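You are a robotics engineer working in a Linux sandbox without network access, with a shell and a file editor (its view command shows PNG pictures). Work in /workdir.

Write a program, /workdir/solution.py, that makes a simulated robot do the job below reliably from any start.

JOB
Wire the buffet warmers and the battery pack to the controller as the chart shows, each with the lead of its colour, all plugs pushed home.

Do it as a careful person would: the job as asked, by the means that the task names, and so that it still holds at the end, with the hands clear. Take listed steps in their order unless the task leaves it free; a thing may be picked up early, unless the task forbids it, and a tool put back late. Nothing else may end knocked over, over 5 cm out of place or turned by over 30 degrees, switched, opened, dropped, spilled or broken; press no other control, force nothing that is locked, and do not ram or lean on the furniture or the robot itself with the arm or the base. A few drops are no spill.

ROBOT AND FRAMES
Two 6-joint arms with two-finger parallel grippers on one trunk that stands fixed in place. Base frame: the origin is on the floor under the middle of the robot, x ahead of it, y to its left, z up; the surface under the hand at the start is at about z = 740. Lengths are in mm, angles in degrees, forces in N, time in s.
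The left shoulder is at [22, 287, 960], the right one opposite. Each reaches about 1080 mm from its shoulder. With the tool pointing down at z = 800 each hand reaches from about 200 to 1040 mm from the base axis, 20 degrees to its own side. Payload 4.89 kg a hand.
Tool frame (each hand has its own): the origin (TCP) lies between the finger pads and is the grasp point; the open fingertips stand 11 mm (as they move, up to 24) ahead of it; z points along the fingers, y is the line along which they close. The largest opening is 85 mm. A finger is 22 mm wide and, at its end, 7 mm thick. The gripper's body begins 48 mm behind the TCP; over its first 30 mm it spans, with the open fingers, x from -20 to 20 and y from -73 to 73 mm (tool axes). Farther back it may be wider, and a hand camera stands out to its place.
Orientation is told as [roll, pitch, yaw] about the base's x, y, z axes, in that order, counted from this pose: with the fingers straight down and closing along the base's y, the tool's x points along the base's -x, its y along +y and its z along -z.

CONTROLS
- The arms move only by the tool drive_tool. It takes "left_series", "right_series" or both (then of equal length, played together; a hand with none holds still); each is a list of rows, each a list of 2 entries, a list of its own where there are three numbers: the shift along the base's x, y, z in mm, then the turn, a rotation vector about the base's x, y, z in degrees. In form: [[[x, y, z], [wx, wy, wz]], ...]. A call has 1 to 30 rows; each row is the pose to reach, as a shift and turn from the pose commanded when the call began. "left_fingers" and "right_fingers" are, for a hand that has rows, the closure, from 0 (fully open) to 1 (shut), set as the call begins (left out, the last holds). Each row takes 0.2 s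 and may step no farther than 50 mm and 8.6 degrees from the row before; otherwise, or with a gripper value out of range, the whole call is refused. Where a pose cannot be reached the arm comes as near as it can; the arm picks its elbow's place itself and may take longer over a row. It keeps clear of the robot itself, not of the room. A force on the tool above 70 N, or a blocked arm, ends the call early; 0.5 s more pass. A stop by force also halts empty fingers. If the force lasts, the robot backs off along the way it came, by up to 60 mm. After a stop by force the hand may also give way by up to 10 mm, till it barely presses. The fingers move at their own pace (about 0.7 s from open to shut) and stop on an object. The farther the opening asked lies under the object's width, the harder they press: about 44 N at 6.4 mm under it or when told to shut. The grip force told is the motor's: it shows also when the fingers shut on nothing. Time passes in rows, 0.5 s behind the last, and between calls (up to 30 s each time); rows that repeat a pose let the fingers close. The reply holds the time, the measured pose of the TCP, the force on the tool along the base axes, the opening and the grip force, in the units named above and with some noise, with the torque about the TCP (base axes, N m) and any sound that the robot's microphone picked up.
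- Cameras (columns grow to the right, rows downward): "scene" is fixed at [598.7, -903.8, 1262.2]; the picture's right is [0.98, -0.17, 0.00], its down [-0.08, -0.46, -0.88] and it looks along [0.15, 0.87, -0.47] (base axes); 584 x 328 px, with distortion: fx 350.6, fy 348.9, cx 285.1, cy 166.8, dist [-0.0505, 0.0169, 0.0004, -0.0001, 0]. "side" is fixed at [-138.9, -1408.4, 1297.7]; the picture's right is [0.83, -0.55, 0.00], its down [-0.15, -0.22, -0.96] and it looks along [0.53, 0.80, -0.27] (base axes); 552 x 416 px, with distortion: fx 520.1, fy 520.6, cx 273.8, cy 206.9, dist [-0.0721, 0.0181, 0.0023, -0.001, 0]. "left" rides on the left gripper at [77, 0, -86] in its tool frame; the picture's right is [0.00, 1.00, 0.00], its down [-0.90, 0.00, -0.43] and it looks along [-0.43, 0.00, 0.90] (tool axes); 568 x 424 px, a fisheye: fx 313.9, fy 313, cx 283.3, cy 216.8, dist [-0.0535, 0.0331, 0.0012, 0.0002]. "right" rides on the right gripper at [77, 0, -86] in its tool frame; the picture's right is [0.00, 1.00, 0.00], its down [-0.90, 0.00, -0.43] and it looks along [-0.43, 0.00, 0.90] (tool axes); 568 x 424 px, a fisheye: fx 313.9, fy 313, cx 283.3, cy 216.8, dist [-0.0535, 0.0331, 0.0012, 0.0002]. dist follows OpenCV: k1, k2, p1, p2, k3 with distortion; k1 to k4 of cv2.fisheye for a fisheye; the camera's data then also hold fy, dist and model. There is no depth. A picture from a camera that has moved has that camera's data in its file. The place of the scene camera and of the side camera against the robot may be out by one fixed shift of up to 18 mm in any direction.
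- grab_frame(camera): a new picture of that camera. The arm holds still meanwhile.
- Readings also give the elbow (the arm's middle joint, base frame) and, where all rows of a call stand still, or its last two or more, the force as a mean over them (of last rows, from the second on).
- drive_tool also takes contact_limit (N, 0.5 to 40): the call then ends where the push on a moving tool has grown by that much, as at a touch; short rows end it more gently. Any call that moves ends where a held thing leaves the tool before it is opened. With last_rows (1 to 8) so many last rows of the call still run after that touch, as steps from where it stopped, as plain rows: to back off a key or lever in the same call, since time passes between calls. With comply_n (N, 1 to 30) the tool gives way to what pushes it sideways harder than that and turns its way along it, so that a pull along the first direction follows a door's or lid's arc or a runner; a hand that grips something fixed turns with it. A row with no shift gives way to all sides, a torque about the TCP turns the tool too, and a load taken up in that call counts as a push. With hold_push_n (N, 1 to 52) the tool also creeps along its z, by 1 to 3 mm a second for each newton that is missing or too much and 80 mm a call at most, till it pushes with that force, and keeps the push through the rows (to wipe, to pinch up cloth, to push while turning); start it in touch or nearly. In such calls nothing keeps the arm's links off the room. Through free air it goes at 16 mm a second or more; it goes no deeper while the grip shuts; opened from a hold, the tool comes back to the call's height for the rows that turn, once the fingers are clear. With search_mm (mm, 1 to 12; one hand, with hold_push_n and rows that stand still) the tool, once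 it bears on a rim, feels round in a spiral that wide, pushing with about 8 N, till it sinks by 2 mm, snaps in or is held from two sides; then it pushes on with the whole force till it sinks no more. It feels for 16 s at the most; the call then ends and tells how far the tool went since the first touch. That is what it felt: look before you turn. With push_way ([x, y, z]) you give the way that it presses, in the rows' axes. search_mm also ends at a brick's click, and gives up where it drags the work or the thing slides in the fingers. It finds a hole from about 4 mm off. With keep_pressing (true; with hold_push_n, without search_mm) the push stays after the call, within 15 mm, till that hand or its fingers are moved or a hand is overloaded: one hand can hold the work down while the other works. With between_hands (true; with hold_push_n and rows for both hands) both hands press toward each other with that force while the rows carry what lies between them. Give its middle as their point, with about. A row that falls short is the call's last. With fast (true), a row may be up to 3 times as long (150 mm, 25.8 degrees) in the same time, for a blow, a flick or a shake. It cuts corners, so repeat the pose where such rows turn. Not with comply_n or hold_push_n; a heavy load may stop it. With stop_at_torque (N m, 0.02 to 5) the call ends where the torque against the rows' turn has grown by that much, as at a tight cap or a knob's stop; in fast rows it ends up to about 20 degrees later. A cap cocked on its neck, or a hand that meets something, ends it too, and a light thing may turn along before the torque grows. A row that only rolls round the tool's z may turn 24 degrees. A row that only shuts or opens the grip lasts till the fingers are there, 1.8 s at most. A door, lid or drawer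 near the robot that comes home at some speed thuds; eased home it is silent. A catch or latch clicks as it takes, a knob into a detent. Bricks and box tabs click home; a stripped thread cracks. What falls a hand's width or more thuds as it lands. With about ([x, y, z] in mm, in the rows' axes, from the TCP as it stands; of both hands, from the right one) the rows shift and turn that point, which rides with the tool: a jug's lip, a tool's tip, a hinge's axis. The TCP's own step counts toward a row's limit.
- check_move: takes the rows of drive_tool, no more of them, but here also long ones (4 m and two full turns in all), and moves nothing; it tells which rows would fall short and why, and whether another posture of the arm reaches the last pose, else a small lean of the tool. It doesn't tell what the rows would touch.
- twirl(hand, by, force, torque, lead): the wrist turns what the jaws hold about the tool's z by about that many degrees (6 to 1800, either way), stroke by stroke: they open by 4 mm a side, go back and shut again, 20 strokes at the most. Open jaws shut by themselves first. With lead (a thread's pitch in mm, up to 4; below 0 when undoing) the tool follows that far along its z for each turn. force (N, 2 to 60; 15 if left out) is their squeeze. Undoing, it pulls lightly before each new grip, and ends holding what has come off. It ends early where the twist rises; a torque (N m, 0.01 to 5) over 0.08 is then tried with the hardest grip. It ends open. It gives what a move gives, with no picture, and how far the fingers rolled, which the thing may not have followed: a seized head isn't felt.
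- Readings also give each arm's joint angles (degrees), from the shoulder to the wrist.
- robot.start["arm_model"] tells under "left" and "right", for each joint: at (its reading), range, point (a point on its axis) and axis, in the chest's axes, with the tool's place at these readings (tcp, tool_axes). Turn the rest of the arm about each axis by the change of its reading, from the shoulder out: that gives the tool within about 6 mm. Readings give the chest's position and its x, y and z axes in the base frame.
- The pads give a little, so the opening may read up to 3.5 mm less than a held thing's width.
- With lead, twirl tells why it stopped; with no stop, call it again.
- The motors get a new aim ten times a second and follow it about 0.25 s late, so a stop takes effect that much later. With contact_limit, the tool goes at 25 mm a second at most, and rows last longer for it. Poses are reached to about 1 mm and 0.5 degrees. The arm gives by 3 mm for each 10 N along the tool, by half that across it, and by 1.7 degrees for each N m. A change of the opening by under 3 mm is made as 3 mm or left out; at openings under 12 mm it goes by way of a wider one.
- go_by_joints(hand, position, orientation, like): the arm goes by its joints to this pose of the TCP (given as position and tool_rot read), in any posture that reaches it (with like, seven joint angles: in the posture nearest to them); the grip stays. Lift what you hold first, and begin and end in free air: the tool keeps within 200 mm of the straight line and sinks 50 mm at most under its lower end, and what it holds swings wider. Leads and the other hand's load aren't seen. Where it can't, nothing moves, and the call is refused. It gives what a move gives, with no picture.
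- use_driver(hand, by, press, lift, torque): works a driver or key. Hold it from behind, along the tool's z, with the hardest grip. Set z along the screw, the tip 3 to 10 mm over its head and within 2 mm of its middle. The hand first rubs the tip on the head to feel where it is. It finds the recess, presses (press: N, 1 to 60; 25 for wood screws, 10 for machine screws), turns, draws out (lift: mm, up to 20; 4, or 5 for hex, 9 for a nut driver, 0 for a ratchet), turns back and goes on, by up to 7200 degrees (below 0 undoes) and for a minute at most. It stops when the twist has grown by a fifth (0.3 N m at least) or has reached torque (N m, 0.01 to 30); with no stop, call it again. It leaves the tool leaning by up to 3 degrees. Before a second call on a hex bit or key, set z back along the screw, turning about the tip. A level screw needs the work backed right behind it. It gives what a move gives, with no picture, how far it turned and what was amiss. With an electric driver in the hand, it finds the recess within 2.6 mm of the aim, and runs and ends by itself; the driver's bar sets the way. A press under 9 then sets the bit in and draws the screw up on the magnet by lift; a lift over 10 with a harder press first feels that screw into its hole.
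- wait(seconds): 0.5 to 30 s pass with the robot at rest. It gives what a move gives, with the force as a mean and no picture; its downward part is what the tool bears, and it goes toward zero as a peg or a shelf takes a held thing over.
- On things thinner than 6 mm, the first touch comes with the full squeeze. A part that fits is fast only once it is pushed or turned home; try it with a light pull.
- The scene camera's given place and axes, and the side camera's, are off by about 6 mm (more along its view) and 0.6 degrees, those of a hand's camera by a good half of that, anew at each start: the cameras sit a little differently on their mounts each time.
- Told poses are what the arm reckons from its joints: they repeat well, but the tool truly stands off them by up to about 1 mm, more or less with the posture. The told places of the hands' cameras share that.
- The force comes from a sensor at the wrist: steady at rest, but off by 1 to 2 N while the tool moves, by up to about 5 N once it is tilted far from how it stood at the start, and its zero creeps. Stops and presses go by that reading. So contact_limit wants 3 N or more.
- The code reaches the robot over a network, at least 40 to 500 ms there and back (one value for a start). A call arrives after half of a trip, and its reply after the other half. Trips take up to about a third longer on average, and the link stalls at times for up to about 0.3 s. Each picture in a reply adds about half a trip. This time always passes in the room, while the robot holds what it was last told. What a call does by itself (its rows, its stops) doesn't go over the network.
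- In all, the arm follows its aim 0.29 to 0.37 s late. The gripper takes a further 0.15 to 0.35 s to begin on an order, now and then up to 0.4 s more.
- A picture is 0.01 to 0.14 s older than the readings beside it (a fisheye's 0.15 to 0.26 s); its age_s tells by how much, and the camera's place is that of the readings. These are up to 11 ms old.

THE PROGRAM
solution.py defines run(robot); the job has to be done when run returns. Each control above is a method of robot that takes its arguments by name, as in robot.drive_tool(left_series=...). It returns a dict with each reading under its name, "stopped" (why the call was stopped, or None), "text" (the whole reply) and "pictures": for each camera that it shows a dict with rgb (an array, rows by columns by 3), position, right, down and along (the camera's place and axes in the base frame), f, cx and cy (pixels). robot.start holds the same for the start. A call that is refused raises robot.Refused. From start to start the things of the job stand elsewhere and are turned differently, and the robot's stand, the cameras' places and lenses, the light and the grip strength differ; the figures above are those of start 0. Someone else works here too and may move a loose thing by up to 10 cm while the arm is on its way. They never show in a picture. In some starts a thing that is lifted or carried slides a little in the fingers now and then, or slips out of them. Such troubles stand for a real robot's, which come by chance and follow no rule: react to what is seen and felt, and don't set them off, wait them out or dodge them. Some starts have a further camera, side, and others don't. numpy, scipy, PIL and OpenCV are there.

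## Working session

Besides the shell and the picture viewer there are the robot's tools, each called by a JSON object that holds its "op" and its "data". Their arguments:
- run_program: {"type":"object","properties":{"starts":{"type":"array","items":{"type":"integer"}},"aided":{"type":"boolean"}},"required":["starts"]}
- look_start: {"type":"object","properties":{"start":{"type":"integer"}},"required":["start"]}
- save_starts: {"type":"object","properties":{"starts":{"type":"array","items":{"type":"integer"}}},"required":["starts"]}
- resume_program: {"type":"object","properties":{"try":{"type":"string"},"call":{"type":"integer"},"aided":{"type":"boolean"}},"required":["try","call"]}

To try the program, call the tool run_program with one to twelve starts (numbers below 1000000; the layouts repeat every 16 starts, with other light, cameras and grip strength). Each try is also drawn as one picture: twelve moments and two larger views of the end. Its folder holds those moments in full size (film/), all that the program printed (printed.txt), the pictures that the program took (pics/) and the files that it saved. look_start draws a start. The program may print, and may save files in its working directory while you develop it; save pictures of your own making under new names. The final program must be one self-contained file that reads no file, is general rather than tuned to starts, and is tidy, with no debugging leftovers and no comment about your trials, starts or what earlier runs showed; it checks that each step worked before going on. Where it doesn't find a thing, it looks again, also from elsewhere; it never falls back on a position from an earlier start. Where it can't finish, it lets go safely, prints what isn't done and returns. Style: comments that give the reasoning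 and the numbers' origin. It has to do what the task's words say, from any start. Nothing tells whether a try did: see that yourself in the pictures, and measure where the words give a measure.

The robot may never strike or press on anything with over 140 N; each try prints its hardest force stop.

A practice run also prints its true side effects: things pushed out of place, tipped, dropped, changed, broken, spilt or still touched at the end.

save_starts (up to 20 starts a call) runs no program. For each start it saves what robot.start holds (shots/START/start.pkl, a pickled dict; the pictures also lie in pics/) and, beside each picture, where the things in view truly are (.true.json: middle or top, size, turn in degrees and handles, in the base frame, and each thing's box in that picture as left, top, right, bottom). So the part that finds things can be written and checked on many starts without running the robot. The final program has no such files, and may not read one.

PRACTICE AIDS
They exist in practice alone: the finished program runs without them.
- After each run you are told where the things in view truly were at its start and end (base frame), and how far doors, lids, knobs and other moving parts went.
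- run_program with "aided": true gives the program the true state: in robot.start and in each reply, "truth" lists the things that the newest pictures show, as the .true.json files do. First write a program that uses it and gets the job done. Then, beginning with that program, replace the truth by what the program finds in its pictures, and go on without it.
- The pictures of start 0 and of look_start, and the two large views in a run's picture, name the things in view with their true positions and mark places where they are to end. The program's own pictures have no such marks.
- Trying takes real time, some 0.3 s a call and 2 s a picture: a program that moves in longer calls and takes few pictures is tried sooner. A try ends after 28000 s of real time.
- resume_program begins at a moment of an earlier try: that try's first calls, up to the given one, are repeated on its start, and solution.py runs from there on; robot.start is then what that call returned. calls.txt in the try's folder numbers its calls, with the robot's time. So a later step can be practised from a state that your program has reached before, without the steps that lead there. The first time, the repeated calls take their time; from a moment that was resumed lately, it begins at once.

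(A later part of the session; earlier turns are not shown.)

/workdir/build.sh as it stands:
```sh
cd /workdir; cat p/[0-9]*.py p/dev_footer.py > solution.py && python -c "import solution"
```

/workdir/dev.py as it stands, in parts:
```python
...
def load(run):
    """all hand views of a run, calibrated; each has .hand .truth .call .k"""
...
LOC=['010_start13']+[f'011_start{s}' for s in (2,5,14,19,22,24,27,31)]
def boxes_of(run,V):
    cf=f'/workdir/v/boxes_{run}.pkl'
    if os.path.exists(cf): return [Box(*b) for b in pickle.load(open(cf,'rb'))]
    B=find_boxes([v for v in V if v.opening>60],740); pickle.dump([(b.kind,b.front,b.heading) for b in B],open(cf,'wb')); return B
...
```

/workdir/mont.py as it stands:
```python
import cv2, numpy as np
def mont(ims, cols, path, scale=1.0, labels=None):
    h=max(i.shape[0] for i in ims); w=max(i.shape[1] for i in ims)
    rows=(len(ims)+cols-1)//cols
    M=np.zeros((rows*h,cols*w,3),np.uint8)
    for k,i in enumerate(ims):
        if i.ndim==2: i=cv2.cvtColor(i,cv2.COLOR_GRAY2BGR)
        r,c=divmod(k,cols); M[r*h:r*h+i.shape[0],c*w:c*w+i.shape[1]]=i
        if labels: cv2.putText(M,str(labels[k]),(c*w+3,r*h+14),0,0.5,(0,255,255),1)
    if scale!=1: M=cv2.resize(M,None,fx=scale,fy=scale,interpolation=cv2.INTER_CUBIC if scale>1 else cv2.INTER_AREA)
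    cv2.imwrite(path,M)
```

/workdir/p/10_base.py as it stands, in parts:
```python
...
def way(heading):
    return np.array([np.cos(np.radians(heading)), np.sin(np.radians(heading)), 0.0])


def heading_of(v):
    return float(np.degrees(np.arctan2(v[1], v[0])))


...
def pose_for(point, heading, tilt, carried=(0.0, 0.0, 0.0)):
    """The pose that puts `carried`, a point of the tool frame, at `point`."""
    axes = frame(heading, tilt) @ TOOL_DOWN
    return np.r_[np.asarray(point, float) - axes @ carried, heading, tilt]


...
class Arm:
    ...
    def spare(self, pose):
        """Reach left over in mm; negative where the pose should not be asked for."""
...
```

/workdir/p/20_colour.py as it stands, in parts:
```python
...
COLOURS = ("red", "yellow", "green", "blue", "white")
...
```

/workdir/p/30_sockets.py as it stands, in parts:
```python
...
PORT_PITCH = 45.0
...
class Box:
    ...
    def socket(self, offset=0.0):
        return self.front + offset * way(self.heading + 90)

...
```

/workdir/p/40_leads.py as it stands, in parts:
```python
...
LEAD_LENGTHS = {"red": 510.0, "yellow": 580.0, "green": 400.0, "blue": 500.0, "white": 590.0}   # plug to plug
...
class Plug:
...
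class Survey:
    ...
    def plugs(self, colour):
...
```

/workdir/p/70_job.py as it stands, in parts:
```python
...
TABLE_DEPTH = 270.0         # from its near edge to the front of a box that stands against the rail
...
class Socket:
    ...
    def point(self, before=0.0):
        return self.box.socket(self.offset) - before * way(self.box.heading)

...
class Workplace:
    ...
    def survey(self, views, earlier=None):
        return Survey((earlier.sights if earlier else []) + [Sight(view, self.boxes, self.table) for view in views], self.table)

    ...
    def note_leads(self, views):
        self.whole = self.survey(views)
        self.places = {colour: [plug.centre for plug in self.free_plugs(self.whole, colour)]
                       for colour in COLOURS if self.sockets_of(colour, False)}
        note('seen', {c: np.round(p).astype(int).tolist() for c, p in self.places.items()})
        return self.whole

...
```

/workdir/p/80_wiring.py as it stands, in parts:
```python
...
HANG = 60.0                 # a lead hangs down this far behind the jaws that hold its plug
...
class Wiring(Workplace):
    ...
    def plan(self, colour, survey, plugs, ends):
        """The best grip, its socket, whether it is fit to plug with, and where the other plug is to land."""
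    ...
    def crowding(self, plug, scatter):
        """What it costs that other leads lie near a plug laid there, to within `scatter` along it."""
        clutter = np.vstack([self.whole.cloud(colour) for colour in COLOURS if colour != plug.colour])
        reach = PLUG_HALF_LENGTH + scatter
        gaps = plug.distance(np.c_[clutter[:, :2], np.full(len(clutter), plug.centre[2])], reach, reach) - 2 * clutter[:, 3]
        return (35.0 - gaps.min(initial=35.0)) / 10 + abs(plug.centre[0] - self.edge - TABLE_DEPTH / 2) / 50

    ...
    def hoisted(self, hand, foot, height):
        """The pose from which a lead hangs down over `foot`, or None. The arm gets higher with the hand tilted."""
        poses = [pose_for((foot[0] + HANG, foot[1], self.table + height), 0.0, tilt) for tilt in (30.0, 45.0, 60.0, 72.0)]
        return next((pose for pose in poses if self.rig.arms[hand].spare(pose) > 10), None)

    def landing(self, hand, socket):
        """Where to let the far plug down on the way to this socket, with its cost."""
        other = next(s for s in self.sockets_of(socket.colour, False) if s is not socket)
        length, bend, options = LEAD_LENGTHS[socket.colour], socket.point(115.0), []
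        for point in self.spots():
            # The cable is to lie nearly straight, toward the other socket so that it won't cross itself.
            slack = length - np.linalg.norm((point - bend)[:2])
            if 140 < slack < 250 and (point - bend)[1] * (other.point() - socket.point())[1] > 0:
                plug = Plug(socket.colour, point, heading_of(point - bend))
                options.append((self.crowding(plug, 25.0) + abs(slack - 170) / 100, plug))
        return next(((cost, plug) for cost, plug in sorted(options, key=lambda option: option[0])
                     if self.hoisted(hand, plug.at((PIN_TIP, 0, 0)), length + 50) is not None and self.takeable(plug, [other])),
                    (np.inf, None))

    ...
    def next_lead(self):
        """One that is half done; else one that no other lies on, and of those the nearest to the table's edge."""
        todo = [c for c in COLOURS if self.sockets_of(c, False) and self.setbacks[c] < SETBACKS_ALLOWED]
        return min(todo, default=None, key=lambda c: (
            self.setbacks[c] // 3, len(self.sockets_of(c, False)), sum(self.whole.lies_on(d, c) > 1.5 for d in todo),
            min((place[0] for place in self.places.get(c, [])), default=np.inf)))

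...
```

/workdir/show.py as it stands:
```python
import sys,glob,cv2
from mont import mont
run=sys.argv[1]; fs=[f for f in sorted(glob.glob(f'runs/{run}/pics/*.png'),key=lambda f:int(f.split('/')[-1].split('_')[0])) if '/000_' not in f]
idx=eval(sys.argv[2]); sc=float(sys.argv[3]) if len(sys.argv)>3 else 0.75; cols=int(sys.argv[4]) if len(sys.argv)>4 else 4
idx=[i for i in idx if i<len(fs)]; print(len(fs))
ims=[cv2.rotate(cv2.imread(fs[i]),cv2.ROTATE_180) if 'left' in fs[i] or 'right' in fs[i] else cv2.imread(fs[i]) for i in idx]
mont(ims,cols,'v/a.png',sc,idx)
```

```bash
cd /workdir && cat >> dev.py <<'E'
def job_of(calls,B,filled=()):
    class R: start=calls[0][2]
    J=Wiring(R); J.boxes=B; J.edge=max(b.front[0] for b in B)-TABLE_DEPTH
    for port, (colour, k) in enumerate((("blue", 1), ("red", 0), ("yellow", 4), ("green", 3), ("white", 5))):
        J.sockets += [Socket(colour, B[2], (2 - port) * PORT_PITCH), Socket(colour, B[k])]
    return J
E
cat > t14.py <<'E'
from dev import *
for run in LOC[:5]:
    V,c,r=load(run); B=boxes_of(run,V); J=job_of(c,B)
    t0=time.time(); J.note_leads(V[4:14]); print(run,[len(J.places[c]) for c in COLOURS],J.next_lead(),round(time.time()-t0))
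    for i,col in enumerate(('yellow','blue','white','red','green')):
        t0=time.time(); S=J.survey(V[16+4*i:19+4*i]); P=S.plugs(col); t1=time.time(); g,s,d,L=J.plan(col,S,P,[p.centre for p in P])
        print(' ',s,g.hand,round(g.cost,1),g.pose,g.opening,g.run,d,L.centre[:2],round(L.heading),J.hoisted(g.hand,L.centre,LEAD_LENGTHS[col]+50)[4],'%.1f %.1f'%(t1-t0,time.time()-t1))
E
python t14.py
```

```text
010_start13 [2, 2, 2, 2, 2] green 3
  yellow plug in the warmer right 0.0 [761.3  63.4 767.  -65.1  17.6] 26.0 0.0 True [709.6  53.2] 84 60.0 0.3 0.4
  blue plug in the controller left 2.5 [695.8 222.1 773.2 -92.   15.3] 22.0 0.0 True [709.6 398.2] 94 30.0 0.3 0.4
  white plug in the battery right 0.0 [755.3 -76.9 766.7  63.5  13.5] 26.0 0.0 True [709.6 -96.8] 85 45.0 0.3 0.4
  red plug in the warmer right 1.0 [ 674.5 -301.7  766.8   53.1   14.4] 20.0 0.0 False [709.6  38.2] -89 45.0 0.3 0.4
  green plug in the warmer right 0.0 [654.4 -11.3 766.9  65.5  15.5] 26.0 0.0 True [664.6   8.2] 101 30.0 0.2 0.3
011_start2 [2, 2, 2, 2, 2] blue 3
  yellow plug in the warmer right 0.0 [802.8  46.5 766.9 -62.   15.2] 26.0 0.0 True [699.4 125. ] 95 72.0 0.3 0.4
  blue plug in the controller left 0.0 [702.1 239.9 766.9 -63.1  15.5] 26.0 0.0 True [744.4 485. ] 97 30.0 0.3 0.5
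  white plug in the battery right 0.5 [ 807.2 -132.9  765.   104.8    1.1] 26.0 0.0 False [804.4 -40. ] 77 60.0 0.3 0.3
  red plug in the controller left 1.0 [ 738.3 -194.2  766.4  115.7  -10.6] 26.0 0.0 False [744.4 470. ] 97 30.0 0.4 0.4
  green plug in the warmer right 0.0 [807.3 103.3 766.9  63.   15.9] 26.0 0.0 True [699.4  80. ] 112 30.0 0.3 0.4
011_start5 [2, 2, 2, 2, 2] blue 3
  yellow plug in the warmer right 0.0 [782.5 -33.3 766.7 -72.9  13.2] 26.0 0.0 True [709.4  46.3] 90 60.0 0.3 0.4
  blue plug in the controller left 0.0 [641.9 177.4 766.9 -72.6  16.1] 26.0 0.0 True [709.4 391.3] 94 30.0 0.3 0.4
  white plug in the controller right 1.0 [ 773.4 -114.9  766.7  106.1  -13.2] 26.0 0.0 False [ 709.4 -523.7] -93 30.0 0.3 0.3
  red plug in the controller left 1.0 [ 693.4 -239.3  766.5  117.2  -10.9] 26.0 0.0 False [709.4 361.3] 94 30.0 0.3 0.4
  green plug in the warmer right 0.0 [649.4 -97.1 766.9  72.   15.2] 26.0 0.0 True [679.4   1.3] 93 30.0 0.4 0.4
011_start14 [2, 2, 2, 2, 2] red 3
  yellow plug in the warmer right 0.0 [795.4  29.2 766.8 -81.3  13.8] 26.0 0.0 True [699.1  90.9] 98 60.0 0.3 0.5
  blue plug in the controller left 0.0 [794.1 282.7 767.  -85.   16.3] 26.0 0.0 True [759.1 495.9] 94 30.0 0.3 0.4
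  white plug in the controller right 0.0 [801.6 -91.5 766.8  75.2  14. ] 26.0 0.0 True [ 744.1 -434.1] -95 30.0 0.3 0.4
  red plug in the controller left 5.1 [ 709.8 -128.3  771.7  252.6   30.4] 22.0 0.0 False [759.1 465.9] 94 30.0 0.4 0.5
  green plug in the warmer right 1.9 [775.2 113.3 767.3 114.9  28.2] 26.0 0.0 True [699.1  90.9] 111 30.0 0.4 0.4
011_start19 [2, 2, 2, 2, 2] blue 3
  yellow plug in the warmer right 0.5 [730.5 144.7 765.3 -81.9   3. ] 26.0 0.0 False [724.8 103.8] 91 72.0 0.4 0.3
  blue plug in the controller left 0.0 [669.4 197.6 766.9 -93.4  15.6] 26.0 0.0 True [649.8 448.8] 100 30.0 0.3 0.5
  white plug in the battery right 0.0 [704.7  14.8 767.   66.5  16.4] 26.0 0.0 True [724.8 -31.2] 91 45.0 0.3 0.4
  red plug in the warmer right 0.0 [ 660.6 -248.4  767.   107.5   16.4] 26.0 0.0 False [664.8  73.8] -98 45.0 0.3 0.5
  green plug in the warmer right 8.7 [663.7 -31.6 766.4  78.2  10.6] 20.0 0.0 True [649.8  43.8] 101 30.0 0.3 0.5
```

```bash
cd /workdir && python - <<'E'
s=open('p/80_wiring.py').read()
s=s.replace('''        poses = [pose_for((foot[0] + HANG, foot[1], self.table + height), 0.0, tilt) for tilt in (30.0, 45.0, 60.0, 72.0)]
        return next((pose for pose in poses if self.rig.arms[hand].spare(pose) > 10), None)
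''','''        arm, top = self.rig.arms[hand], np.r_[foot[:2], self.table + height]
        heading = 0.8 * heading_of(top - arm.base)
        poses = (pose_for(top + HANG * np.cos(np.radians(tilt - 15)) * way(heading), heading, tilt) for tilt in (30.0, 45.0, 60.0, 75.0))
        return next((pose for pose in poses if arm.spare(pose) > 5), None)
''')
s=s.replace('''            if 140 < slack < 250 and (point - bend)[1] * (other.point() - socket.point())[1] > 0:
                plug = Plug(socket.colour, point, heading_of(point - bend))
                options.append((self.crowding(plug, 25.0) + abs(slack - 170) / 100, plug))
''','''            if 140 < slack < 0.62 * length:
                plug = Plug(socket.colour, point, heading_of(point - bend))
                crossed = (point - bend)[1] * (other.point() - socket.point())[1] < 0
                options.append((self.crowding(plug, 25.0) + abs(slack - 170) / 100 + 4.0 * crossed, plug))
''')
open('p/80_wiring.py','w').write(s)
E
sh build.sh; python t14.py | grep red
```

```text
  red plug in the controller right 1.0 [ 674.5 -301.7  766.8   53.1   14.4] 20.0 0.0 True [679.6 293.2] 101 75.0 0.3 0.4
  red plug in the controller left 1.0 [ 738.3 -194.2  766.4  115.7  -10.6] 26.0 0.0 False [744.4 470. ] 97 30.0 0.3 0.5
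  red plug in the controller right 0.0 [ 698.2 -248.5  767.1  117.2   18.1] 26.0 0.0 True [649.4 331.3] 105 75.0 0.3 0.5
011_start14 [2, 2, 2, 2, 2] red 3
  red plug in the controller left 5.1 [ 709.8 -128.3  771.7  252.6   30.4] 22.0 0.0 False [759.1 465.9] 94 30.0 0.4 0.6
  red plug in the controller right 0.0 [ 660.6 -248.4  767.   107.5   16.4] 26.0 0.0 True [694.8 283.8] 93 75.0 0.4 0.5
```

{"op": "run_program", "data": {"starts": [0,2,19], "aided": true}}

```text
start 0: the program ran to its end; ended at 895 s after 424 calls; force stops 0; side effects: none; picture: runs/015_start0/film.png
truly, at the start (base frame, mm): red lead middle [657.0, -436.0, 743.0]; red plug middle [672.0, -291.0, 747.0], turned 22.0 degrees; red plug middle [712.0, -301.0, 747.0], turned 62.0 degrees; blue lead middle [687.0, 319.0, 743.0]; blue plug middle [707.0, 175.0, 747.0], turned 93.0 degrees; blue plug middle [747.0, 187.0, 747.0], turned 97.0 degrees; yellow lead middle [814.0, 118.0, 743.0]; yellow plug middle [805.0, -49.0, 747.0], turned 82.0 degrees; yellow plug middle [847.0, -46.0, 747.0], turned 122.0 degrees; green lead middle [735.0, -79.0, 743.0]; green plug middle [700.0, 31.0, 747.0], turned 132.0 degrees; green plug middle [741.0, 41.0, 747.0], turned 104.0 degrees; white lead middle [770.0, -287.0, 743.0]; white plug middle [772.0, -118.0, 747.0], turned -128.0 degrees; white plug middle [809.0, -138.0, 747.0], turned 40.0 degrees; battery pack middle [897.0, -487.0, 791.0], turned -79.0 degrees
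truly, at the end (base frame, mm): red lead middle [746.0, 152.0, 771.0]; red plug middle [844.0, 322.0, 781.0], turned -72.0 degrees; red plug middle [886.0, 25.0, 782.0], turned 6.0 degrees; blue lead middle [755.0, 134.0, 765.0]; blue plug middle [885.0, 186.0, 781.0], turned -90.0 degrees; blue plug middle [886.0, 70.0, 782.0], turned -129.0 degrees; yellow lead middle [723.0, -175.0, 760.0]; yellow plug middle [844.0, -348.0, 782.0], turned -71.0 degrees; yellow plug middle [886.0, -20.0, 782.0], turned 90.0 degrees; green lead middle [758.0, -124.0, 763.0]; green plug middle [886.0, -65.0, 782.0], turned -39.0 degrees; green plug middle [844.0, -217.0, 782.0], turned 106.0 degrees; white lead middle [773.0, -327.0, 753.0]; white plug middle [823.0, -502.0, 782.0], turned -134.0 degrees; white plug middle [886.0, -111.0, 782.0], turned 16.0 degrees
blue lead: the hand was held up on its way
blue lead: the hand was held up on its way

start 2: the program ran to its end; ended at 1093 s after 487 calls; force stops 0; side effects: none; picture: runs/015_start2/film.png
truly, at the start (base frame, mm): red lead middle [748.0, -345.0, 743.0]; red plug middle [702.0, -215.0, 747.0], turned 155.0 degrees; red plug middle [740.0, -198.0, 747.0], turned 112.0 degrees; blue lead middle [623.0, 350.0, 735.0]; blue plug middle [669.0, 214.0, 747.0], turned -119.0 degrees; blue plug middle [707.0, 233.0, 747.0], turned -145.0 degrees; yellow lead middle [769.0, 190.0, 742.0]; yellow plug middle [770.0, 20.0, 747.0], turned 160.0 degrees; yellow plug middle [807.0, 39.0, 747.0], turned 123.0 degrees; green lead middle [731.0, 20.0, 747.0]; green plug middle [773.0, 127.0, 747.0], turned -124.0 degrees; green plug middle [811.0, 108.0, 747.0], turned -119.0 degrees; white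 lead middle [818.0, -290.0, 743.0]; white plug middle [807.0, -133.0, 747.0], turned 118.0 degrees; white plug middle [848.0, -122.0, 747.0], turned 84.0 degrees; milk warmer middle [960.0, 288.0, 781.0], turned -90.0 degrees
truly, at the end (base frame, mm): red lead middle [740.0, 259.0, 774.0]; red plug middle [885.0, 133.0, 781.0], turned 167.0 degrees; red plug middle [835.0, 423.0, 782.0], turned 38.0 degrees; blue lead middle [758.0, 244.0, 765.0]; blue plug middle [885.0, 288.0, 782.0], turned -90.0 degrees; blue plug middle [886.0, 178.0, 782.0], turned -113.0 degrees; yellow lead middle [773.0, -81.0, 772.0]; yellow plug middle [838.0, -278.0, 782.0], turned 177.0 degrees; yellow plug middle [886.0, 88.0, 782.0], turned -90.0 degrees; green lead middle [791.0, -42.0, 761.0]; green plug middle [883.0, -128.0, 781.0], turned -44.0 degrees; green plug middle [886.0, 42.0, 782.0], turned -34.0 degrees; white lead middle [800.0, -166.0, 759.0]; white plug middle [885.0, -2.0, 782.0], turned 89.0 degrees; white plug middle [821.0, -398.0, 782.0], turned -29.0 degrees
red lead: the plug had to be laid down for a better grip
red lead: the fingers met something on their way down
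red lead: the plug did not snap in
white lead: the plug had to be laid down for a better grip
white lead: the plug had to be laid down for a better grip
yellow lead: the plug did not snap in

start 19: the program ran to its end; ended at 799 s after 332 calls; force stops 0; side effects: none; picture: runs/015_start19/film.png
truly, at the start (base frame, mm): red lead middle [721.0, -372.0, 743.0]; red plug middle [658.0, -242.0, 747.0], turned 101.0 degrees; red plug middle [698.0, -229.0, 747.0], turned 132.0 degrees; blue lead middle [655.0, 337.0, 743.0]; blue plug middle [628.0, 194.0, 747.0], turned 1.0 degrees; blue plug middle [670.0, 192.0, 747.0], turned 78.0 degrees; yellow lead middle [730.0, 311.0, 743.0]; yellow plug middle [732.0, 143.0, 747.0], turned 99.0 degrees; yellow plug middle [773.0, 150.0, 747.0], turned 166.0 degrees; green lead middle [619.0, -139.0, 743.0]; green plug middle [623.0, -21.0, 747.0], turned 161.0 degrees; green plug middle [664.0, -30.0, 747.0], turned 75.0 degrees; white lead middle [651.0, -134.0, 745.0]; white plug middle [707.0, 21.0, 747.0], turned -179.0 degrees; white plug middle [745.0, 4.0, 747.0], turned 62.0 degrees
truly, at the end (base frame, mm): red lead middle [702.0, 225.0, 774.0]; red plug middle [820.0, 75.0, 782.0], turned 73.0 degrees; red plug middle [806.0, 380.0, 782.0], turned 94.0 degrees; blue lead middle [675.0, 171.0, 773.0]; blue plug middle [807.0, 223.0, 782.0], turned -82.0 degrees; blue plug middle [819.0, 120.0, 782.0], turned -92.0 degrees; yellow lead middle [756.0, -184.0, 773.0]; yellow plug middle [821.0, 30.0, 782.0], turned 6.0 degrees; yellow plug middle [834.0, -325.0, 783.0], turned 11.0 degrees; green lead middle [707.0, -101.0, 766.0]; green plug middle [796.0, -185.0, 782.0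], turned -88.0 degrees; green plug middle [821.0, -16.0, 782.0], turned -48.0 degrees; white lead middle [703.0, -253.0, 763.0]; white plug middle [835.0, -450.0, 782.0], turned 62.0 degrees; white plug middle [822.0, -61.0, 782.0], turned 91.0 degrees
```

```bash
cd /workdir && grep -v -e '  \. ' -e refit -e seen runs/015_start2/log.txt | cut -c1-190 | tail -n +3
```

```text
[c24 p15] board [1147.2, 34.9, 933.9] 6.0 [89.7, 85.9, 83.5, 76.9, 76.5]
[c24 p15] chart (1, 2, 3, 0, 4) (1, 2, 3, 0, 4) (1, 0, 3, 2, 4) [14.9, 12.9, 47.9]
[c30 p18] find blue [668.1, 214.1, 746.2] [705.4, 233.7, 746.1, -62.5, -0.1, -0.1, 100.0] [668.6, 213.8, 745.8, -62.2, -0.4, -0.9, 99.0]
[c30 p18] PLAN blue plug in the controller left 0.0 [702.5, 239.3, 765.8, -62.5, 14.9] 26.0 15.0 0.0 True [744.4, 485.0, 97.1]
[c43 p21] ring [-0.7, 0.1, 0.0] 0.2 0.2 5 5
[c47 p21] PUSHED blue plug in the controller False True [1.8, -0.1, -0.1] [-20.9, 2.5, 2.4]
[c57 p24] find blue [744.4, 485.0, 745.9] [729.8, 493.8, 746.7, 92.9, 2.5, 4.3, 90.8]
[c57 p24] PLAN blue plug in the warmer left 0.0 [730.2, 486.7, 766.0, 92.9, 17.5] 26.0 15.0 0.0 True None
[c65 p26] ring [0.1, -0.2, 0.0] -0.3 -0.3 1 1
[c69 p26] PUSHED blue plug in the warmer False True [2.6, -0.3, -0.1] [-18.4, 1.0, 1.8]
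[c89 p35] find red [701.7, -213.5, 746.6] [739.9, -196.6, 746.9, 115.0, 2.2, 8.2, 97.8] [702.1, -213.9, 746.2, 115.5, 1.9, 1.2, 96.8]
[c89 p35] PLAN red plug in the controller left 1.0 [738.7, -194.0, 765.5, 115.0, -11.8] 26.0 -14.0 0.0 False [744.4, 470.0, 96.8]
[c102 p37] lay [759.4, 365.0, 745.9, 0.0]
[c108 p37] SETBACK red the plug had to be laid down for a better grip
[c114 p40] find red [759.4, 365.0, 745.9] [760.3, 363.3, 746.3, 33.9, 2.8, 1.8, 98.0] [757.6, 329.2, 747.0, 44.4, -0.3, -0.7, 91.5]
[c114 p40] PLAN red plug in the controller left 1.0 [754.2, 359.2, 766.0, 33.9, 17.8] 20.0 15.0 0.0 True [744.4, 470.0, 96.8]
[c119 p41] SETBACK red the fingers met something on their way down
[c126 p44] find red [760.3, 363.3, 746.3] [760.6, 363.1, 746.7, 32.5, -0.5, -3.0, 100.0] [757.8, 328.9, 747.6, 41.8, -3.1, -0.9, 99.0]
[c126 p44] PLAN red plug in the controller left 2.4 [747.6, 319.7, 766.2, 41.8, 22.9] 26.0 26.0 0.0 True [744.4, 470.0, 96.8]
[c139 p47] ring [-1.9, 0.9, 0.0] 0.2 -0.3 4 4
[c142 p47] PUSHED red plug in the controller False False [-3.8, -0.8, -0.3] [0.5, 0.6, -2.0]
[c146 p48] ring [-5.4, 0.5, 0.0] -0.3 0.7 4 4
[c149 p48] PUSHED red plug in the controller True False [15.8, 0.6, -0.4] [-3.5, 1.3, 2.4]
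[c152 p48] lay [774.4, -40.0, 745.9, 0.0]
[c158 p48] SETBACK red the plug did not snap in
[c164 p51] find green [809.5, 109.1, 746.2] [809.4, 109.0, 745.9, 64.1, 3.4, -0.1, 99.0]
[c164 p51] PLAN green plug in the controller left 0.0 [806.0, 102.1, 766.0, 64.1, 18.4] 26.0 15.0 0.0 True [744.4, -130.0, -109.7]
[c183 p57] ring [-29.3, -0.2, -0.4] 0.7 4.2 4 4
[c185 p58] ring [-0.2, 0.0, 0.0] 4.2 4.2 4 4
[c189 p58] PUSHED green plug in the controller False True [2.4, -0.9, -0.2] [-13.4, -1.3, 0.7]
[c200 p61] find green [744.4, -130.0, 745.9] [749.9, -101.4, 747.3, -78.9, -0.7, -1.6, 100.0]
[c200 p61] PLAN green plug in the warmer right 0.0 [748.8, -95.8, 765.7, -78.9, 14.3] 26.0 15.0 0.0 True None
[c208 p63] ring [1.3, -0.7, 0.0] -0.1 -0.1 1 1
[c211 p63] PUSHED green plug in the warmer False True [-0.6, -0.2, 0.3] [-18.3, -1.8, 3.7]
[c231 p72] find white [805.8, -132.1, 749.1] [807.2, -132.0, 747.7, 106.2, 3.5, 0.3, 93.8] [848.1, -121.3, 747.3, 106.3, 3.2, 7.9, 87.9]
[c231 p72] PLAN white plug in the controller right 1.0 [809.0, -138.5, 766.0, 286.2, -17.5] 26.0 -14.0 0.0 False [729.4, -430.0, -97.0]
[c242 p74] lay [759.4, -145.0, 745.9, -120.0]
[c248 p74] SETBACK white the plug had to be laid down for a better grip
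[c254 p77] find white [759.4, -145.0, 745.9] [768.5, -136.9, 748.2, -143.0, 1.9, -2.7, 76.8]
[c254 p77] PLAN white plug in the controller right 1.8 [773.6, -133.1, 765.9, -143.0, 16.9] 20.0 15.0 0.0 True [729.4, -430.0, -97.0]
[c267 p80] ring [0.5, 1.6, 0.0] 4.2 4.7 3 3
[c270 p80] PUSHED white plug in the controller False False [-5.1, -0.5, 0.1] [-0.8, -0.9, 1.2]
[c274 p81] ring [1.4, 1.7, 0.0] 4.7 5.7 3 3
[c277 p81] PUSHED white plug in the controller True True [2.1, -1.5, 4.8] [-5.0, -0.1, 3.1]
[c287 p84] find white [729.4, -430.0, 745.9] [776.9, -505.8, 748.5, -109.1, -5.2, -1.0, 93.0]
[c287 p84] PLAN white plug in the battery right 0.5 [776.8, -506.3, 764.6, 70.9, 5.2] 26.0 0.0 0.0 False None
[c293 p85] lay [744.4, -385.0, 745.9, -90.0]
[c299 p85] SETBACK white the plug had to be laid down for a better grip
[c305 p88] find white [744.4, -385.0, 745.9] [741.1, -384.9, 748.2, -65.7, -0.8, -0.7, 100.0]
[c305 p88] PLAN white plug in the battery right 0.0 [738.9, -380.0, 765.7, -65.7, 14.2] 26.0 15.0 0.0 True None
[c313 p90] ring [1.6, -0.6, 0.0] -11.5 -11.5 1 1
[c316 p90] PUSHED white plug in the battery False True [-0.5, -0.1, 1.9] [-17.2, 0.7, 8.2]
[c336 p99] find yellow [768.7, 24.1, 747.3] [806.6, 39.6, 745.6, -58.5, -2.8, 0.5, 97.9] [768.3, 24.5, 746.4, -66.6, -0.4, -4.3, 87.6]
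[c336 p99] PLAN yellow plug in the warmer right 0.0 [765.9, 30.0, 765.8, -66.6, 14.6] 26.0 15.0 0.0 True [729.4, 154.5, 90.7]
[c351 p102] ring [1.8, -0.3, 0.0] 1.6 1.6 1 1
[c355 p102] PUSHED yellow plug in the warmer False True [1.8, 0.2, -0.5] [-16.8, -1.6, 2.4]
[c366 p105] find yellow [729.4, 154.5, 745.9] [780.5, 106.4, 751.6, -77.5, -15.6, 9.2, 87.4]
[c366 p105] PLAN yellow plug in the controller left 2.5 [780.4, 107.2, 771.5, -77.5, -0.6] 22.0 15.0 0.0 True None
[c374 p107] ring [-6.1, 0.2, 0.0] 5.7 5.2 2 2
[c377 p107] PUSHED yellow plug in the controller False False [-6.6, 0.1, 2.4] [2.1, 0.4, 3.4]
[c381 p108] ring [0.6, 0.7, 0.0] 5.6 4.6 2 2
[c384 p108] PUSHED yellow plug in the controller True False [11.8, 4.1, 6.1] [-2.8, 1.2, 1.5]
[c387 p108] lay [804.4, 49.5, 745.9, 0.0]
[c393 p108] SETBACK yellow the plug did not snap in
[c399 p111] find yellow [804.4, 49.5, 745.9] [802.8, 56.6, 748.5, -18.4, 3.1, -9.8, 93.9]
[c399 p111] PLAN yellow plug in the controller left 0.3 [798.0, 58.2, 765.6, -18.4, 13.1] 26.0 10.0 0.0 True None
[c407 p113] ring [4.3, 0.1, 0.0] 15.2 0.2 2 2
[c411 p113] PUSHED yellow plug in the controller False True [2.7, -0.4, -0.3] [-15.5, 0.9, 1.3]
[c431 p122] find red [692.0, 398.8, 745.6] [692.2, 398.1, 745.8, 104.1, 3.9, 1.2, 95.7]
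[c431 p122] PLAN red plug in the warmer left 0.0 [694.1, 390.4, 766.0, 104.1, 18.9] 26.0 15.0 0.0 True [759.4, 79.5, -84.9]
[c444 p125] ring [-0.1, -0.3, 0.0] 6.6 6.6 1 1
[c449 p125] PUSHED red plug in the warmer False True [7.5, -0.4, -0.4] [-6.8, -2.8, 0.6]
[c459 p128] find red [759.4, 79.5, 745.9] [793.3, 63.7, 746.5, -83.2, 4.3, 0.9, 97.9]
[c459 p128] PLAN red plug in the controller left 0.0 [792.3, 71.5, 766.1, -83.2, 19.3] 26.0 15.0 0.0 True None
[c467 p130] ring [-2.4, 0.6, 0.0] 0.2 0.2 1 1
[c472 p130] PUSHED red plug in the controller False True [1.7, -0.4, -2.5] [-11.2, 0.0, -3.3]
[c487 p136] END {'snap': 10, 'pop': 0} []
[c487 p136] real 2982.9 cpu 47.3
```

View /workdir/runs/015_start2/film.png

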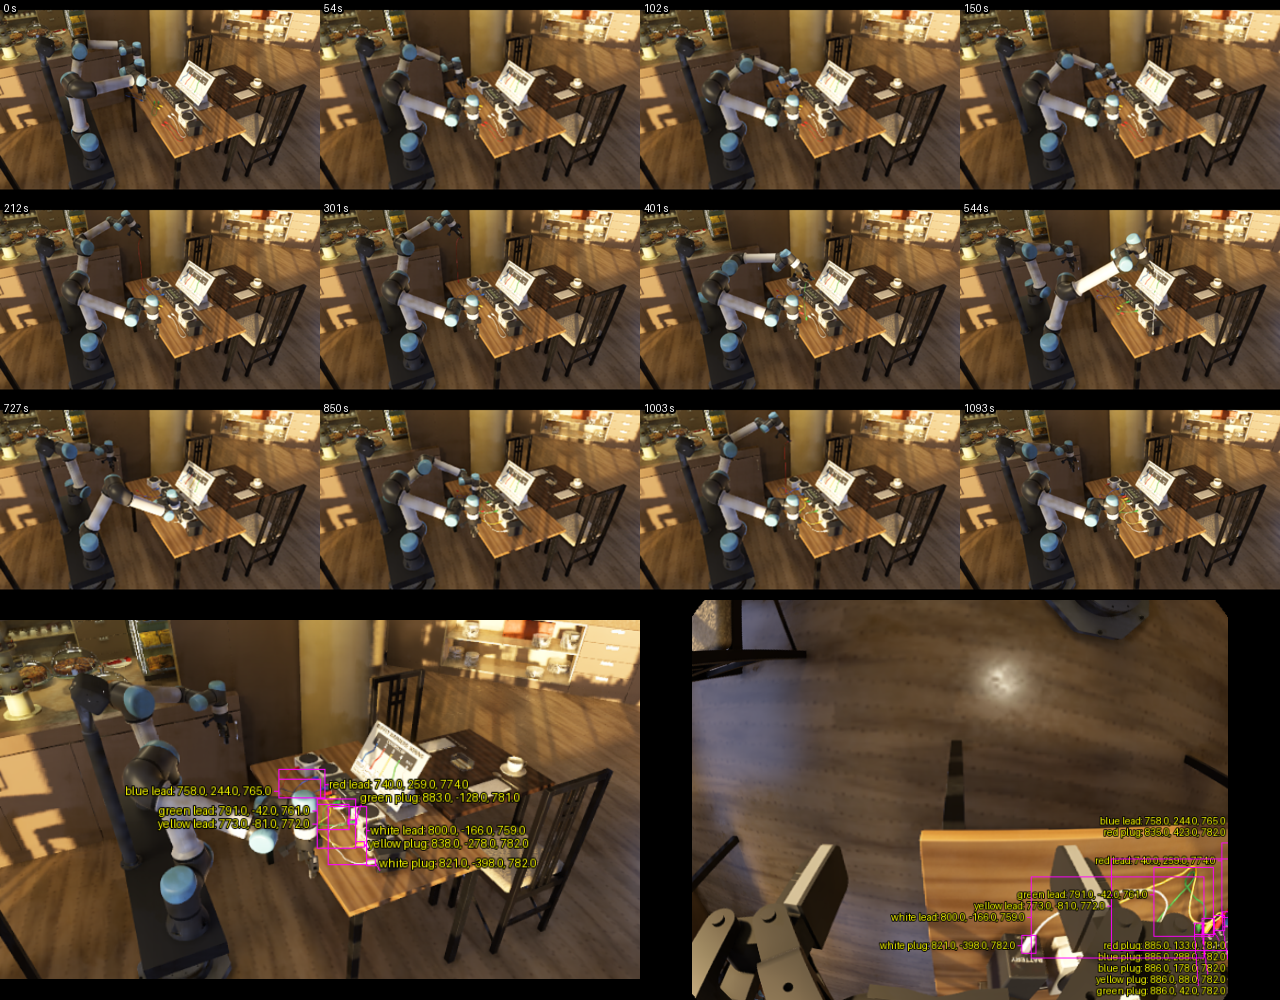

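```bash
cd /workdir; cat > cl.py <<'E'
import sys,pickle,numpy as np
c=pickle.load(open(f'runs/{sys.argv[1]}/calls.pkl','rb'))
for k in eval(sys.argv[2]):
    n,kw,L=c[k]
    if n!='drive_tool': print(k,n,kw); continue
    h='left' if 'left_series' in kw else 'right'
    print(k,h[0],len(kw[h+'_series']),np.round(kw[h+'_series'][-1][0],1).tolist(),kw.get('contact_limit') and round(float(kw['contact_limit']),1),'->',L[h+'_position'],L[h+'_tool_rot'][1:],'F',L[h+'_contact_force'],'w',L[h+'_gripper_width'],'t',L['t'],*[l[:200] for l in L['text'].split('\n') if not l.startswith(('left_','right_','t:','chest','left joints','right joints'))])
E
python cl.py 015_start2 "[118,119]+list(range(140,152))+list(range(269,274))+list(range(376,386))"; grep real runs/015*/log.txt
```

```text
118 l 13 [0.9, -0.2, -45.1] 7.0 -> [754.6, 358.8, 772.5] [-17.9, 33.6] F [0.6, 1.4, 0.1] w 20.4 t 254.8 stopped in row 13 (left hand): the force on the tool changed by as much as was asked; the commanded pose now lies on the row's line, as far along as the tool got
119 l 2 [0.0, 0.0, 1.2] None -> [754.9, 358.7, 773.6] [-17.9, 33.7] F [0.6, 1.7, -0.4] w 20.4 t 255.8
140 l 5 [8.1, -30.5, -64.8] None -> [838.5, 126.3, 821.9] [-23.1, -0.6] F [0.8, 1.3, -0.9] w 14.1 t 312.1
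141 l 5 [15.4, 0.2, -19.9] None -> [854.1, 126.6, 801.7] [-22.9, -0.4] F [0.5, 1.1, -0.7] w 14.1 t 313.8
142 l 12 [20.0, -0.1, 0.0] 26.0 -> [865.4, 125.8, 801.9] [-22.1, -0.5] F [0.5, 0.6, -2.0] w 14.1 t 316.6 stopped in row 11 (left hand): the force on the tool changed by as much as was asked; the commanded pose now lies on the row's line, as far along as the tool got
143 l 3 [0.1, 0.1, -0.0] None -> [865.4, 125.8, 802.0] [-22.0, -0.5] F [0.0, 0.9, -1.6] w 14.1 t 317.9
144 l 5 [-25.0, 0.1, 0.0] None -> [840.8, 126.1, 801.6] [-21.9, -0.5] F [1.0, 2.0, -0.9] w 14.1 t 319.5
145 l 8 [-7.6, 31.8, 85.4] None -> [833.4, 157.9, 886.7] [-22.8, -0.6] F [1.1, 0.9, -1.6] w 14.1 t 321.8
146 grab_frame {'camera': 'left'}
147 l 5 [1.3, -32.9, -64.7] None -> [834.5, 124.9, 822.2] [-23.2, 0.9] F [1.0, 1.7, -0.5] w 14.1 t 323.8
148 l 5 [15.2, 0.3, -20.2] None -> [850.0, 125.6, 802.1] [-23.1, 0.9] F [1.0, 1.5, -1.8] w 14.1 t 325.5
149 l 5 [0.0, 0.0, 0.0] None -> [884.3, 126.2, 803.7] [-13.0, 0.0] F [-3.5, 1.3, 2.4] w 14.1 t 337.4 the left tool went since the first touch: [25.8, 1.5, 1.9] stopped in row 5 (left hand): it sank and bears again, or is held from two sides; the commanded pose is now the measured one
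150 l 3 [-0.5, 0.2, 0.0] None -> [884.2, 126.2, 803.6] [-13.3, 0.0] F [0.3, 0.4, 2.4] w 14.1 t 338.7
151 l 6 [-25.0, -0.3, 0.0] None -> [859.5, 126.7, 802.3] [-13.0, 0.1] F [0.7, 0.9, -1.0] w 14.1 t 340.5
269 r 5 [15.2, 0.3, -20.2] None -> [858.0, -12.1, 798.9] [-18.8, 4.8] F [0.5, -0.1, 1.2] w 14.1 t 632.0
270 r 12 [19.9, 1.6, 0.0] 26.0 -> [868.6, -10.9, 799.2] [-17.4, 4.6] F [-0.8, -0.9, 1.2] w 14.1 t 634.8 stopped in row 11 (right hand): the force on the tool changed by as much as was asked; the commanded pose now lies on the row's line, as far along as the tool got
271 r 3 [-0.1, -0.1, 0.0] None -> [868.6, -10.9, 799.1] [-17.4, 4.6] F [-0.4, -1.0, 1.4] w 14.1 t 636.0
272 r 5 [-24.9, -2.0, 0.0] None -> [844.0, -13.0, 799.6] [-17.5, 4.6] F [0.5, -0.1, 1.3] w 14.1 t 637.7
273 r 8 [-5.1, -32.5, 84.4] None -> [839.4, -45.0, 884.3] [-18.5, 4.4] F [0.5, -0.2, 1.7] w 14.1 t 640.0
376 l 5 [15.1, 1.4, -20.7] None -> [852.0, 76.6, 799.3] [-14.4, 5.9] F [0.0, 2.1, -1.0] w 14.1 t 865.5
377 l 12 [19.9, 2.0, 0.0] 26.0 -> [860.3, 77.6, 801.8] [-14.1, 6.0] F [2.1, 0.4, 3.4] w 14.1 t 868.0 stopped in row 9 (left hand): the force on the tool changed by as much as was asked; the commanded pose now lies on the row's line, as far along as the tool got
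378 l 3 [0.3, 0.1, 0.0] None -> [859.9, 77.5, 801.4] [-14.7, 6.0] F [-1.2, 1.4, 4.0] w 14.1 t 869.2
379 l 6 [-24.9, -2.5, 0.0] None -> [834.7, 74.6, 799.3] [-14.3, 5.9] F [1.2, 1.4, -1.2] w 14.1 t 871.1
380 l 8 [-3.4, -32.1, 85.0] None -> [831.3, 43.2, 883.6] [-14.5, 5.3] F [0.8, 1.4, -1.4] w 14.1 t 873.4
381 grab_frame {'camera': 'left'}
382 l 5 [8.0, 24.3, -64.3] None -> [839.8, 68.1, 819.8] [-14.4, 15.3] F [1.3, 1.7, -0.8] w 14.1 t 875.6
383 l 5 [14.0, 3.3, -20.5] None -> [853.5, 70.5, 799.0] [-14.7, 15.2] F [0.6, 1.4, -1.5] w 14.1 t 877.3
384 l 5 [0.0, 0.0, 0.0] None -> [882.1, 82.0, 806.1] [-4.1, 12.1] F [-2.8, 1.2, 1.5] w 14.1 t 889.0 the left tool went since the first touch: [20.8, 9.7, 6.1] stopped in row 5 (left hand): it sank and bears again, or is held from two sides; the commanded pose is now the measured one
385 l 3 [-0.4, 0.2, 0.0] None -> [882.1, 81.9, 806.0] [-4.2, 12.1] F [-1.6, 0.8, 2.1] w 14.1 t 890.2
runs/015_start0/log.txt:[c424 p142] real 2096.4 cpu 55.6
runs/015_start19/log.txt:[c332 p104] real 1769.4 cpu 40.7
runs/015_start2/log.txt:[c487 p136] real 2982.9 cpu 47.3
```

```bash
cd /workdir && cat > tr.py <<'E'
import sys,pickle,numpy as np
c=pickle.load(open(f'runs/{sys.argv[1]}/calls.pkl','rb'))
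for k in eval(sys.argv[2]):
    print(k,[(t['name'][:10],np.round(t['centre'],1).tolist(),np.round(t.get('size',0),1).tolist()) for t in c[k][2].get('truth',[]) if any(w in t['name'] for w in sys.argv[3:])])
E
python tr.py 015_start2 "[139,141,142,144,146,148,149,151]" "red plug" contr; python tr.py 015_start2 "[374,376,377,381,383,384,386]" "yellow plug" contr;  python show.py 015_start2 "[40,44,46,47,79,80,105,106,107]" 1.0 3
```

```text
139 [('red plug', [846.0, 157.0, 870.0], [14.0, 14.0, 50.0]), ('red plug', [706.0, 500.0, 747.0], [14.0, 14.0, 50.0]), ('warmer con', [960.0, 80.0, 784.0], [240.0, 120.0, 88.0])]
141 [('red plug', [869.0, 126.0, 785.0], [14.0, 14.0, 50.0]), ('red plug', [706.0, 500.0, 747.0], [14.0, 14.0, 50.0]), ('warmer con', [960.0, 80.0, 784.0], [240.0, 120.0, 88.0])]
142 [('red plug', [880.0, 126.0, 785.0], [14.0, 14.0, 50.0]), ('red plug', [706.0, 500.0, 747.0], [14.0, 14.0, 50.0]), ('warmer con', [961.0, 80.0, 784.0], [240.0, 120.0, 88.0])]
144 [('red plug', [856.0, 126.0, 785.0], [14.0, 14.0, 50.0]), ('red plug', [706.0, 500.0, 747.0], [14.0, 14.0, 50.0]), ('warmer con', [957.0, 81.0, 784.0], [240.0, 120.0, 88.0])]
146 [('red plug', [848.0, 158.0, 870.0], [14.0, 14.0, 50.0]), ('red plug', [706.0, 500.0, 747.0], [14.0, 14.0, 50.0]), ('warmer con', [957.0, 81.0, 784.0], [240.0, 120.0, 88.0])]
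148 [('red plug', [865.0, 126.0, 785.0], [14.0, 14.0, 50.0]), ('red plug', [706.0, 500.0, 747.0], [14.0, 14.0, 50.0]), ('warmer con', [957.0, 81.0, 784.0], [240.0, 120.0, 88.0])]
149 [('red plug', [881.0, 126.0, 785.0], [14.0, 14.0, 50.0]), ('red plug', [706.0, 500.0, 747.0], [14.0, 14.0, 50.0]), ('warmer con', [961.0, 81.0, 784.0], [240.0, 120.0, 88.0])]
151 [('red plug', [856.0, 126.0, 784.0], [14.0, 14.0, 50.0]), ('red plug', [706.0, 500.0, 747.0], [14.0, 14.0, 50.0]), ('warmer con', [947.0, 85.0, 784.0], [240.0, 120.0, 88.0])]
374 [('yellow plu', [838.0, -278.0, 781.0], [14.0, 14.0, 50.0]), ('yellow plu', [845.0, 42.0, 865.0], [14.0, 14.0, 50.0]), ('warmer con', [950.0, 85.0, 784.0], [240.0, 120.0, 88.0])]
376 [('yellow plu', [838.0, -278.0, 781.0], [14.0, 14.0, 50.0]), ('yellow plu', [859.0, 77.0, 781.0], [14.0, 14.0, 50.0]), ('warmer con', [950.0, 85.0, 784.0], [240.0, 120.0, 88.0])]
377 [('yellow plu', [838.0, -278.0, 781.0], [14.0, 14.0, 50.0]), ('yellow plu', [867.0, 78.0, 782.0], [14.0, 14.0, 50.0]), ('warmer con', [951.0, 85.0, 784.0], [240.0, 120.0, 88.0])]
381 [('yellow plu', [838.0, -278.0, 781.0], [14.0, 14.0, 50.0]), ('yellow plu', [838.0, 44.0, 864.0], [14.0, 14.0, 50.0]), ('warmer con', [951.0, 85.0, 784.0], [240.0, 120.0, 88.0])]
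383 [('yellow plu', [838.0, -278.0, 781.0], [14.0, 14.0, 50.0]), ('yellow plu', [860.0, 72.0, 780.0], [14.0, 14.0, 50.0]), ('warmer con', [951.0, 85.0, 784.0], [240.0, 120.0, 88.0])]
384 [('yellow plu', [838.0, -278.0, 781.0], [14.0, 14.0, 50.0]), ('yellow plu', [881.0, 83.0, 786.0], [14.0, 14.0, 50.0]), ('warmer con', [961.0, 88.0, 784.0], [240.0, 120.0, 88.0])]
386 [('yellow plu', [838.0, -278.0, 781.0], [14.0, 14.0, 50.0]), ('yellow plu', [857.0, 75.0, 785.0], [14.0, 14.0, 50.0]), ('warmer con', [961.0, 88.0, 784.0], [240.0, 120.0, 88.0])]
136
```

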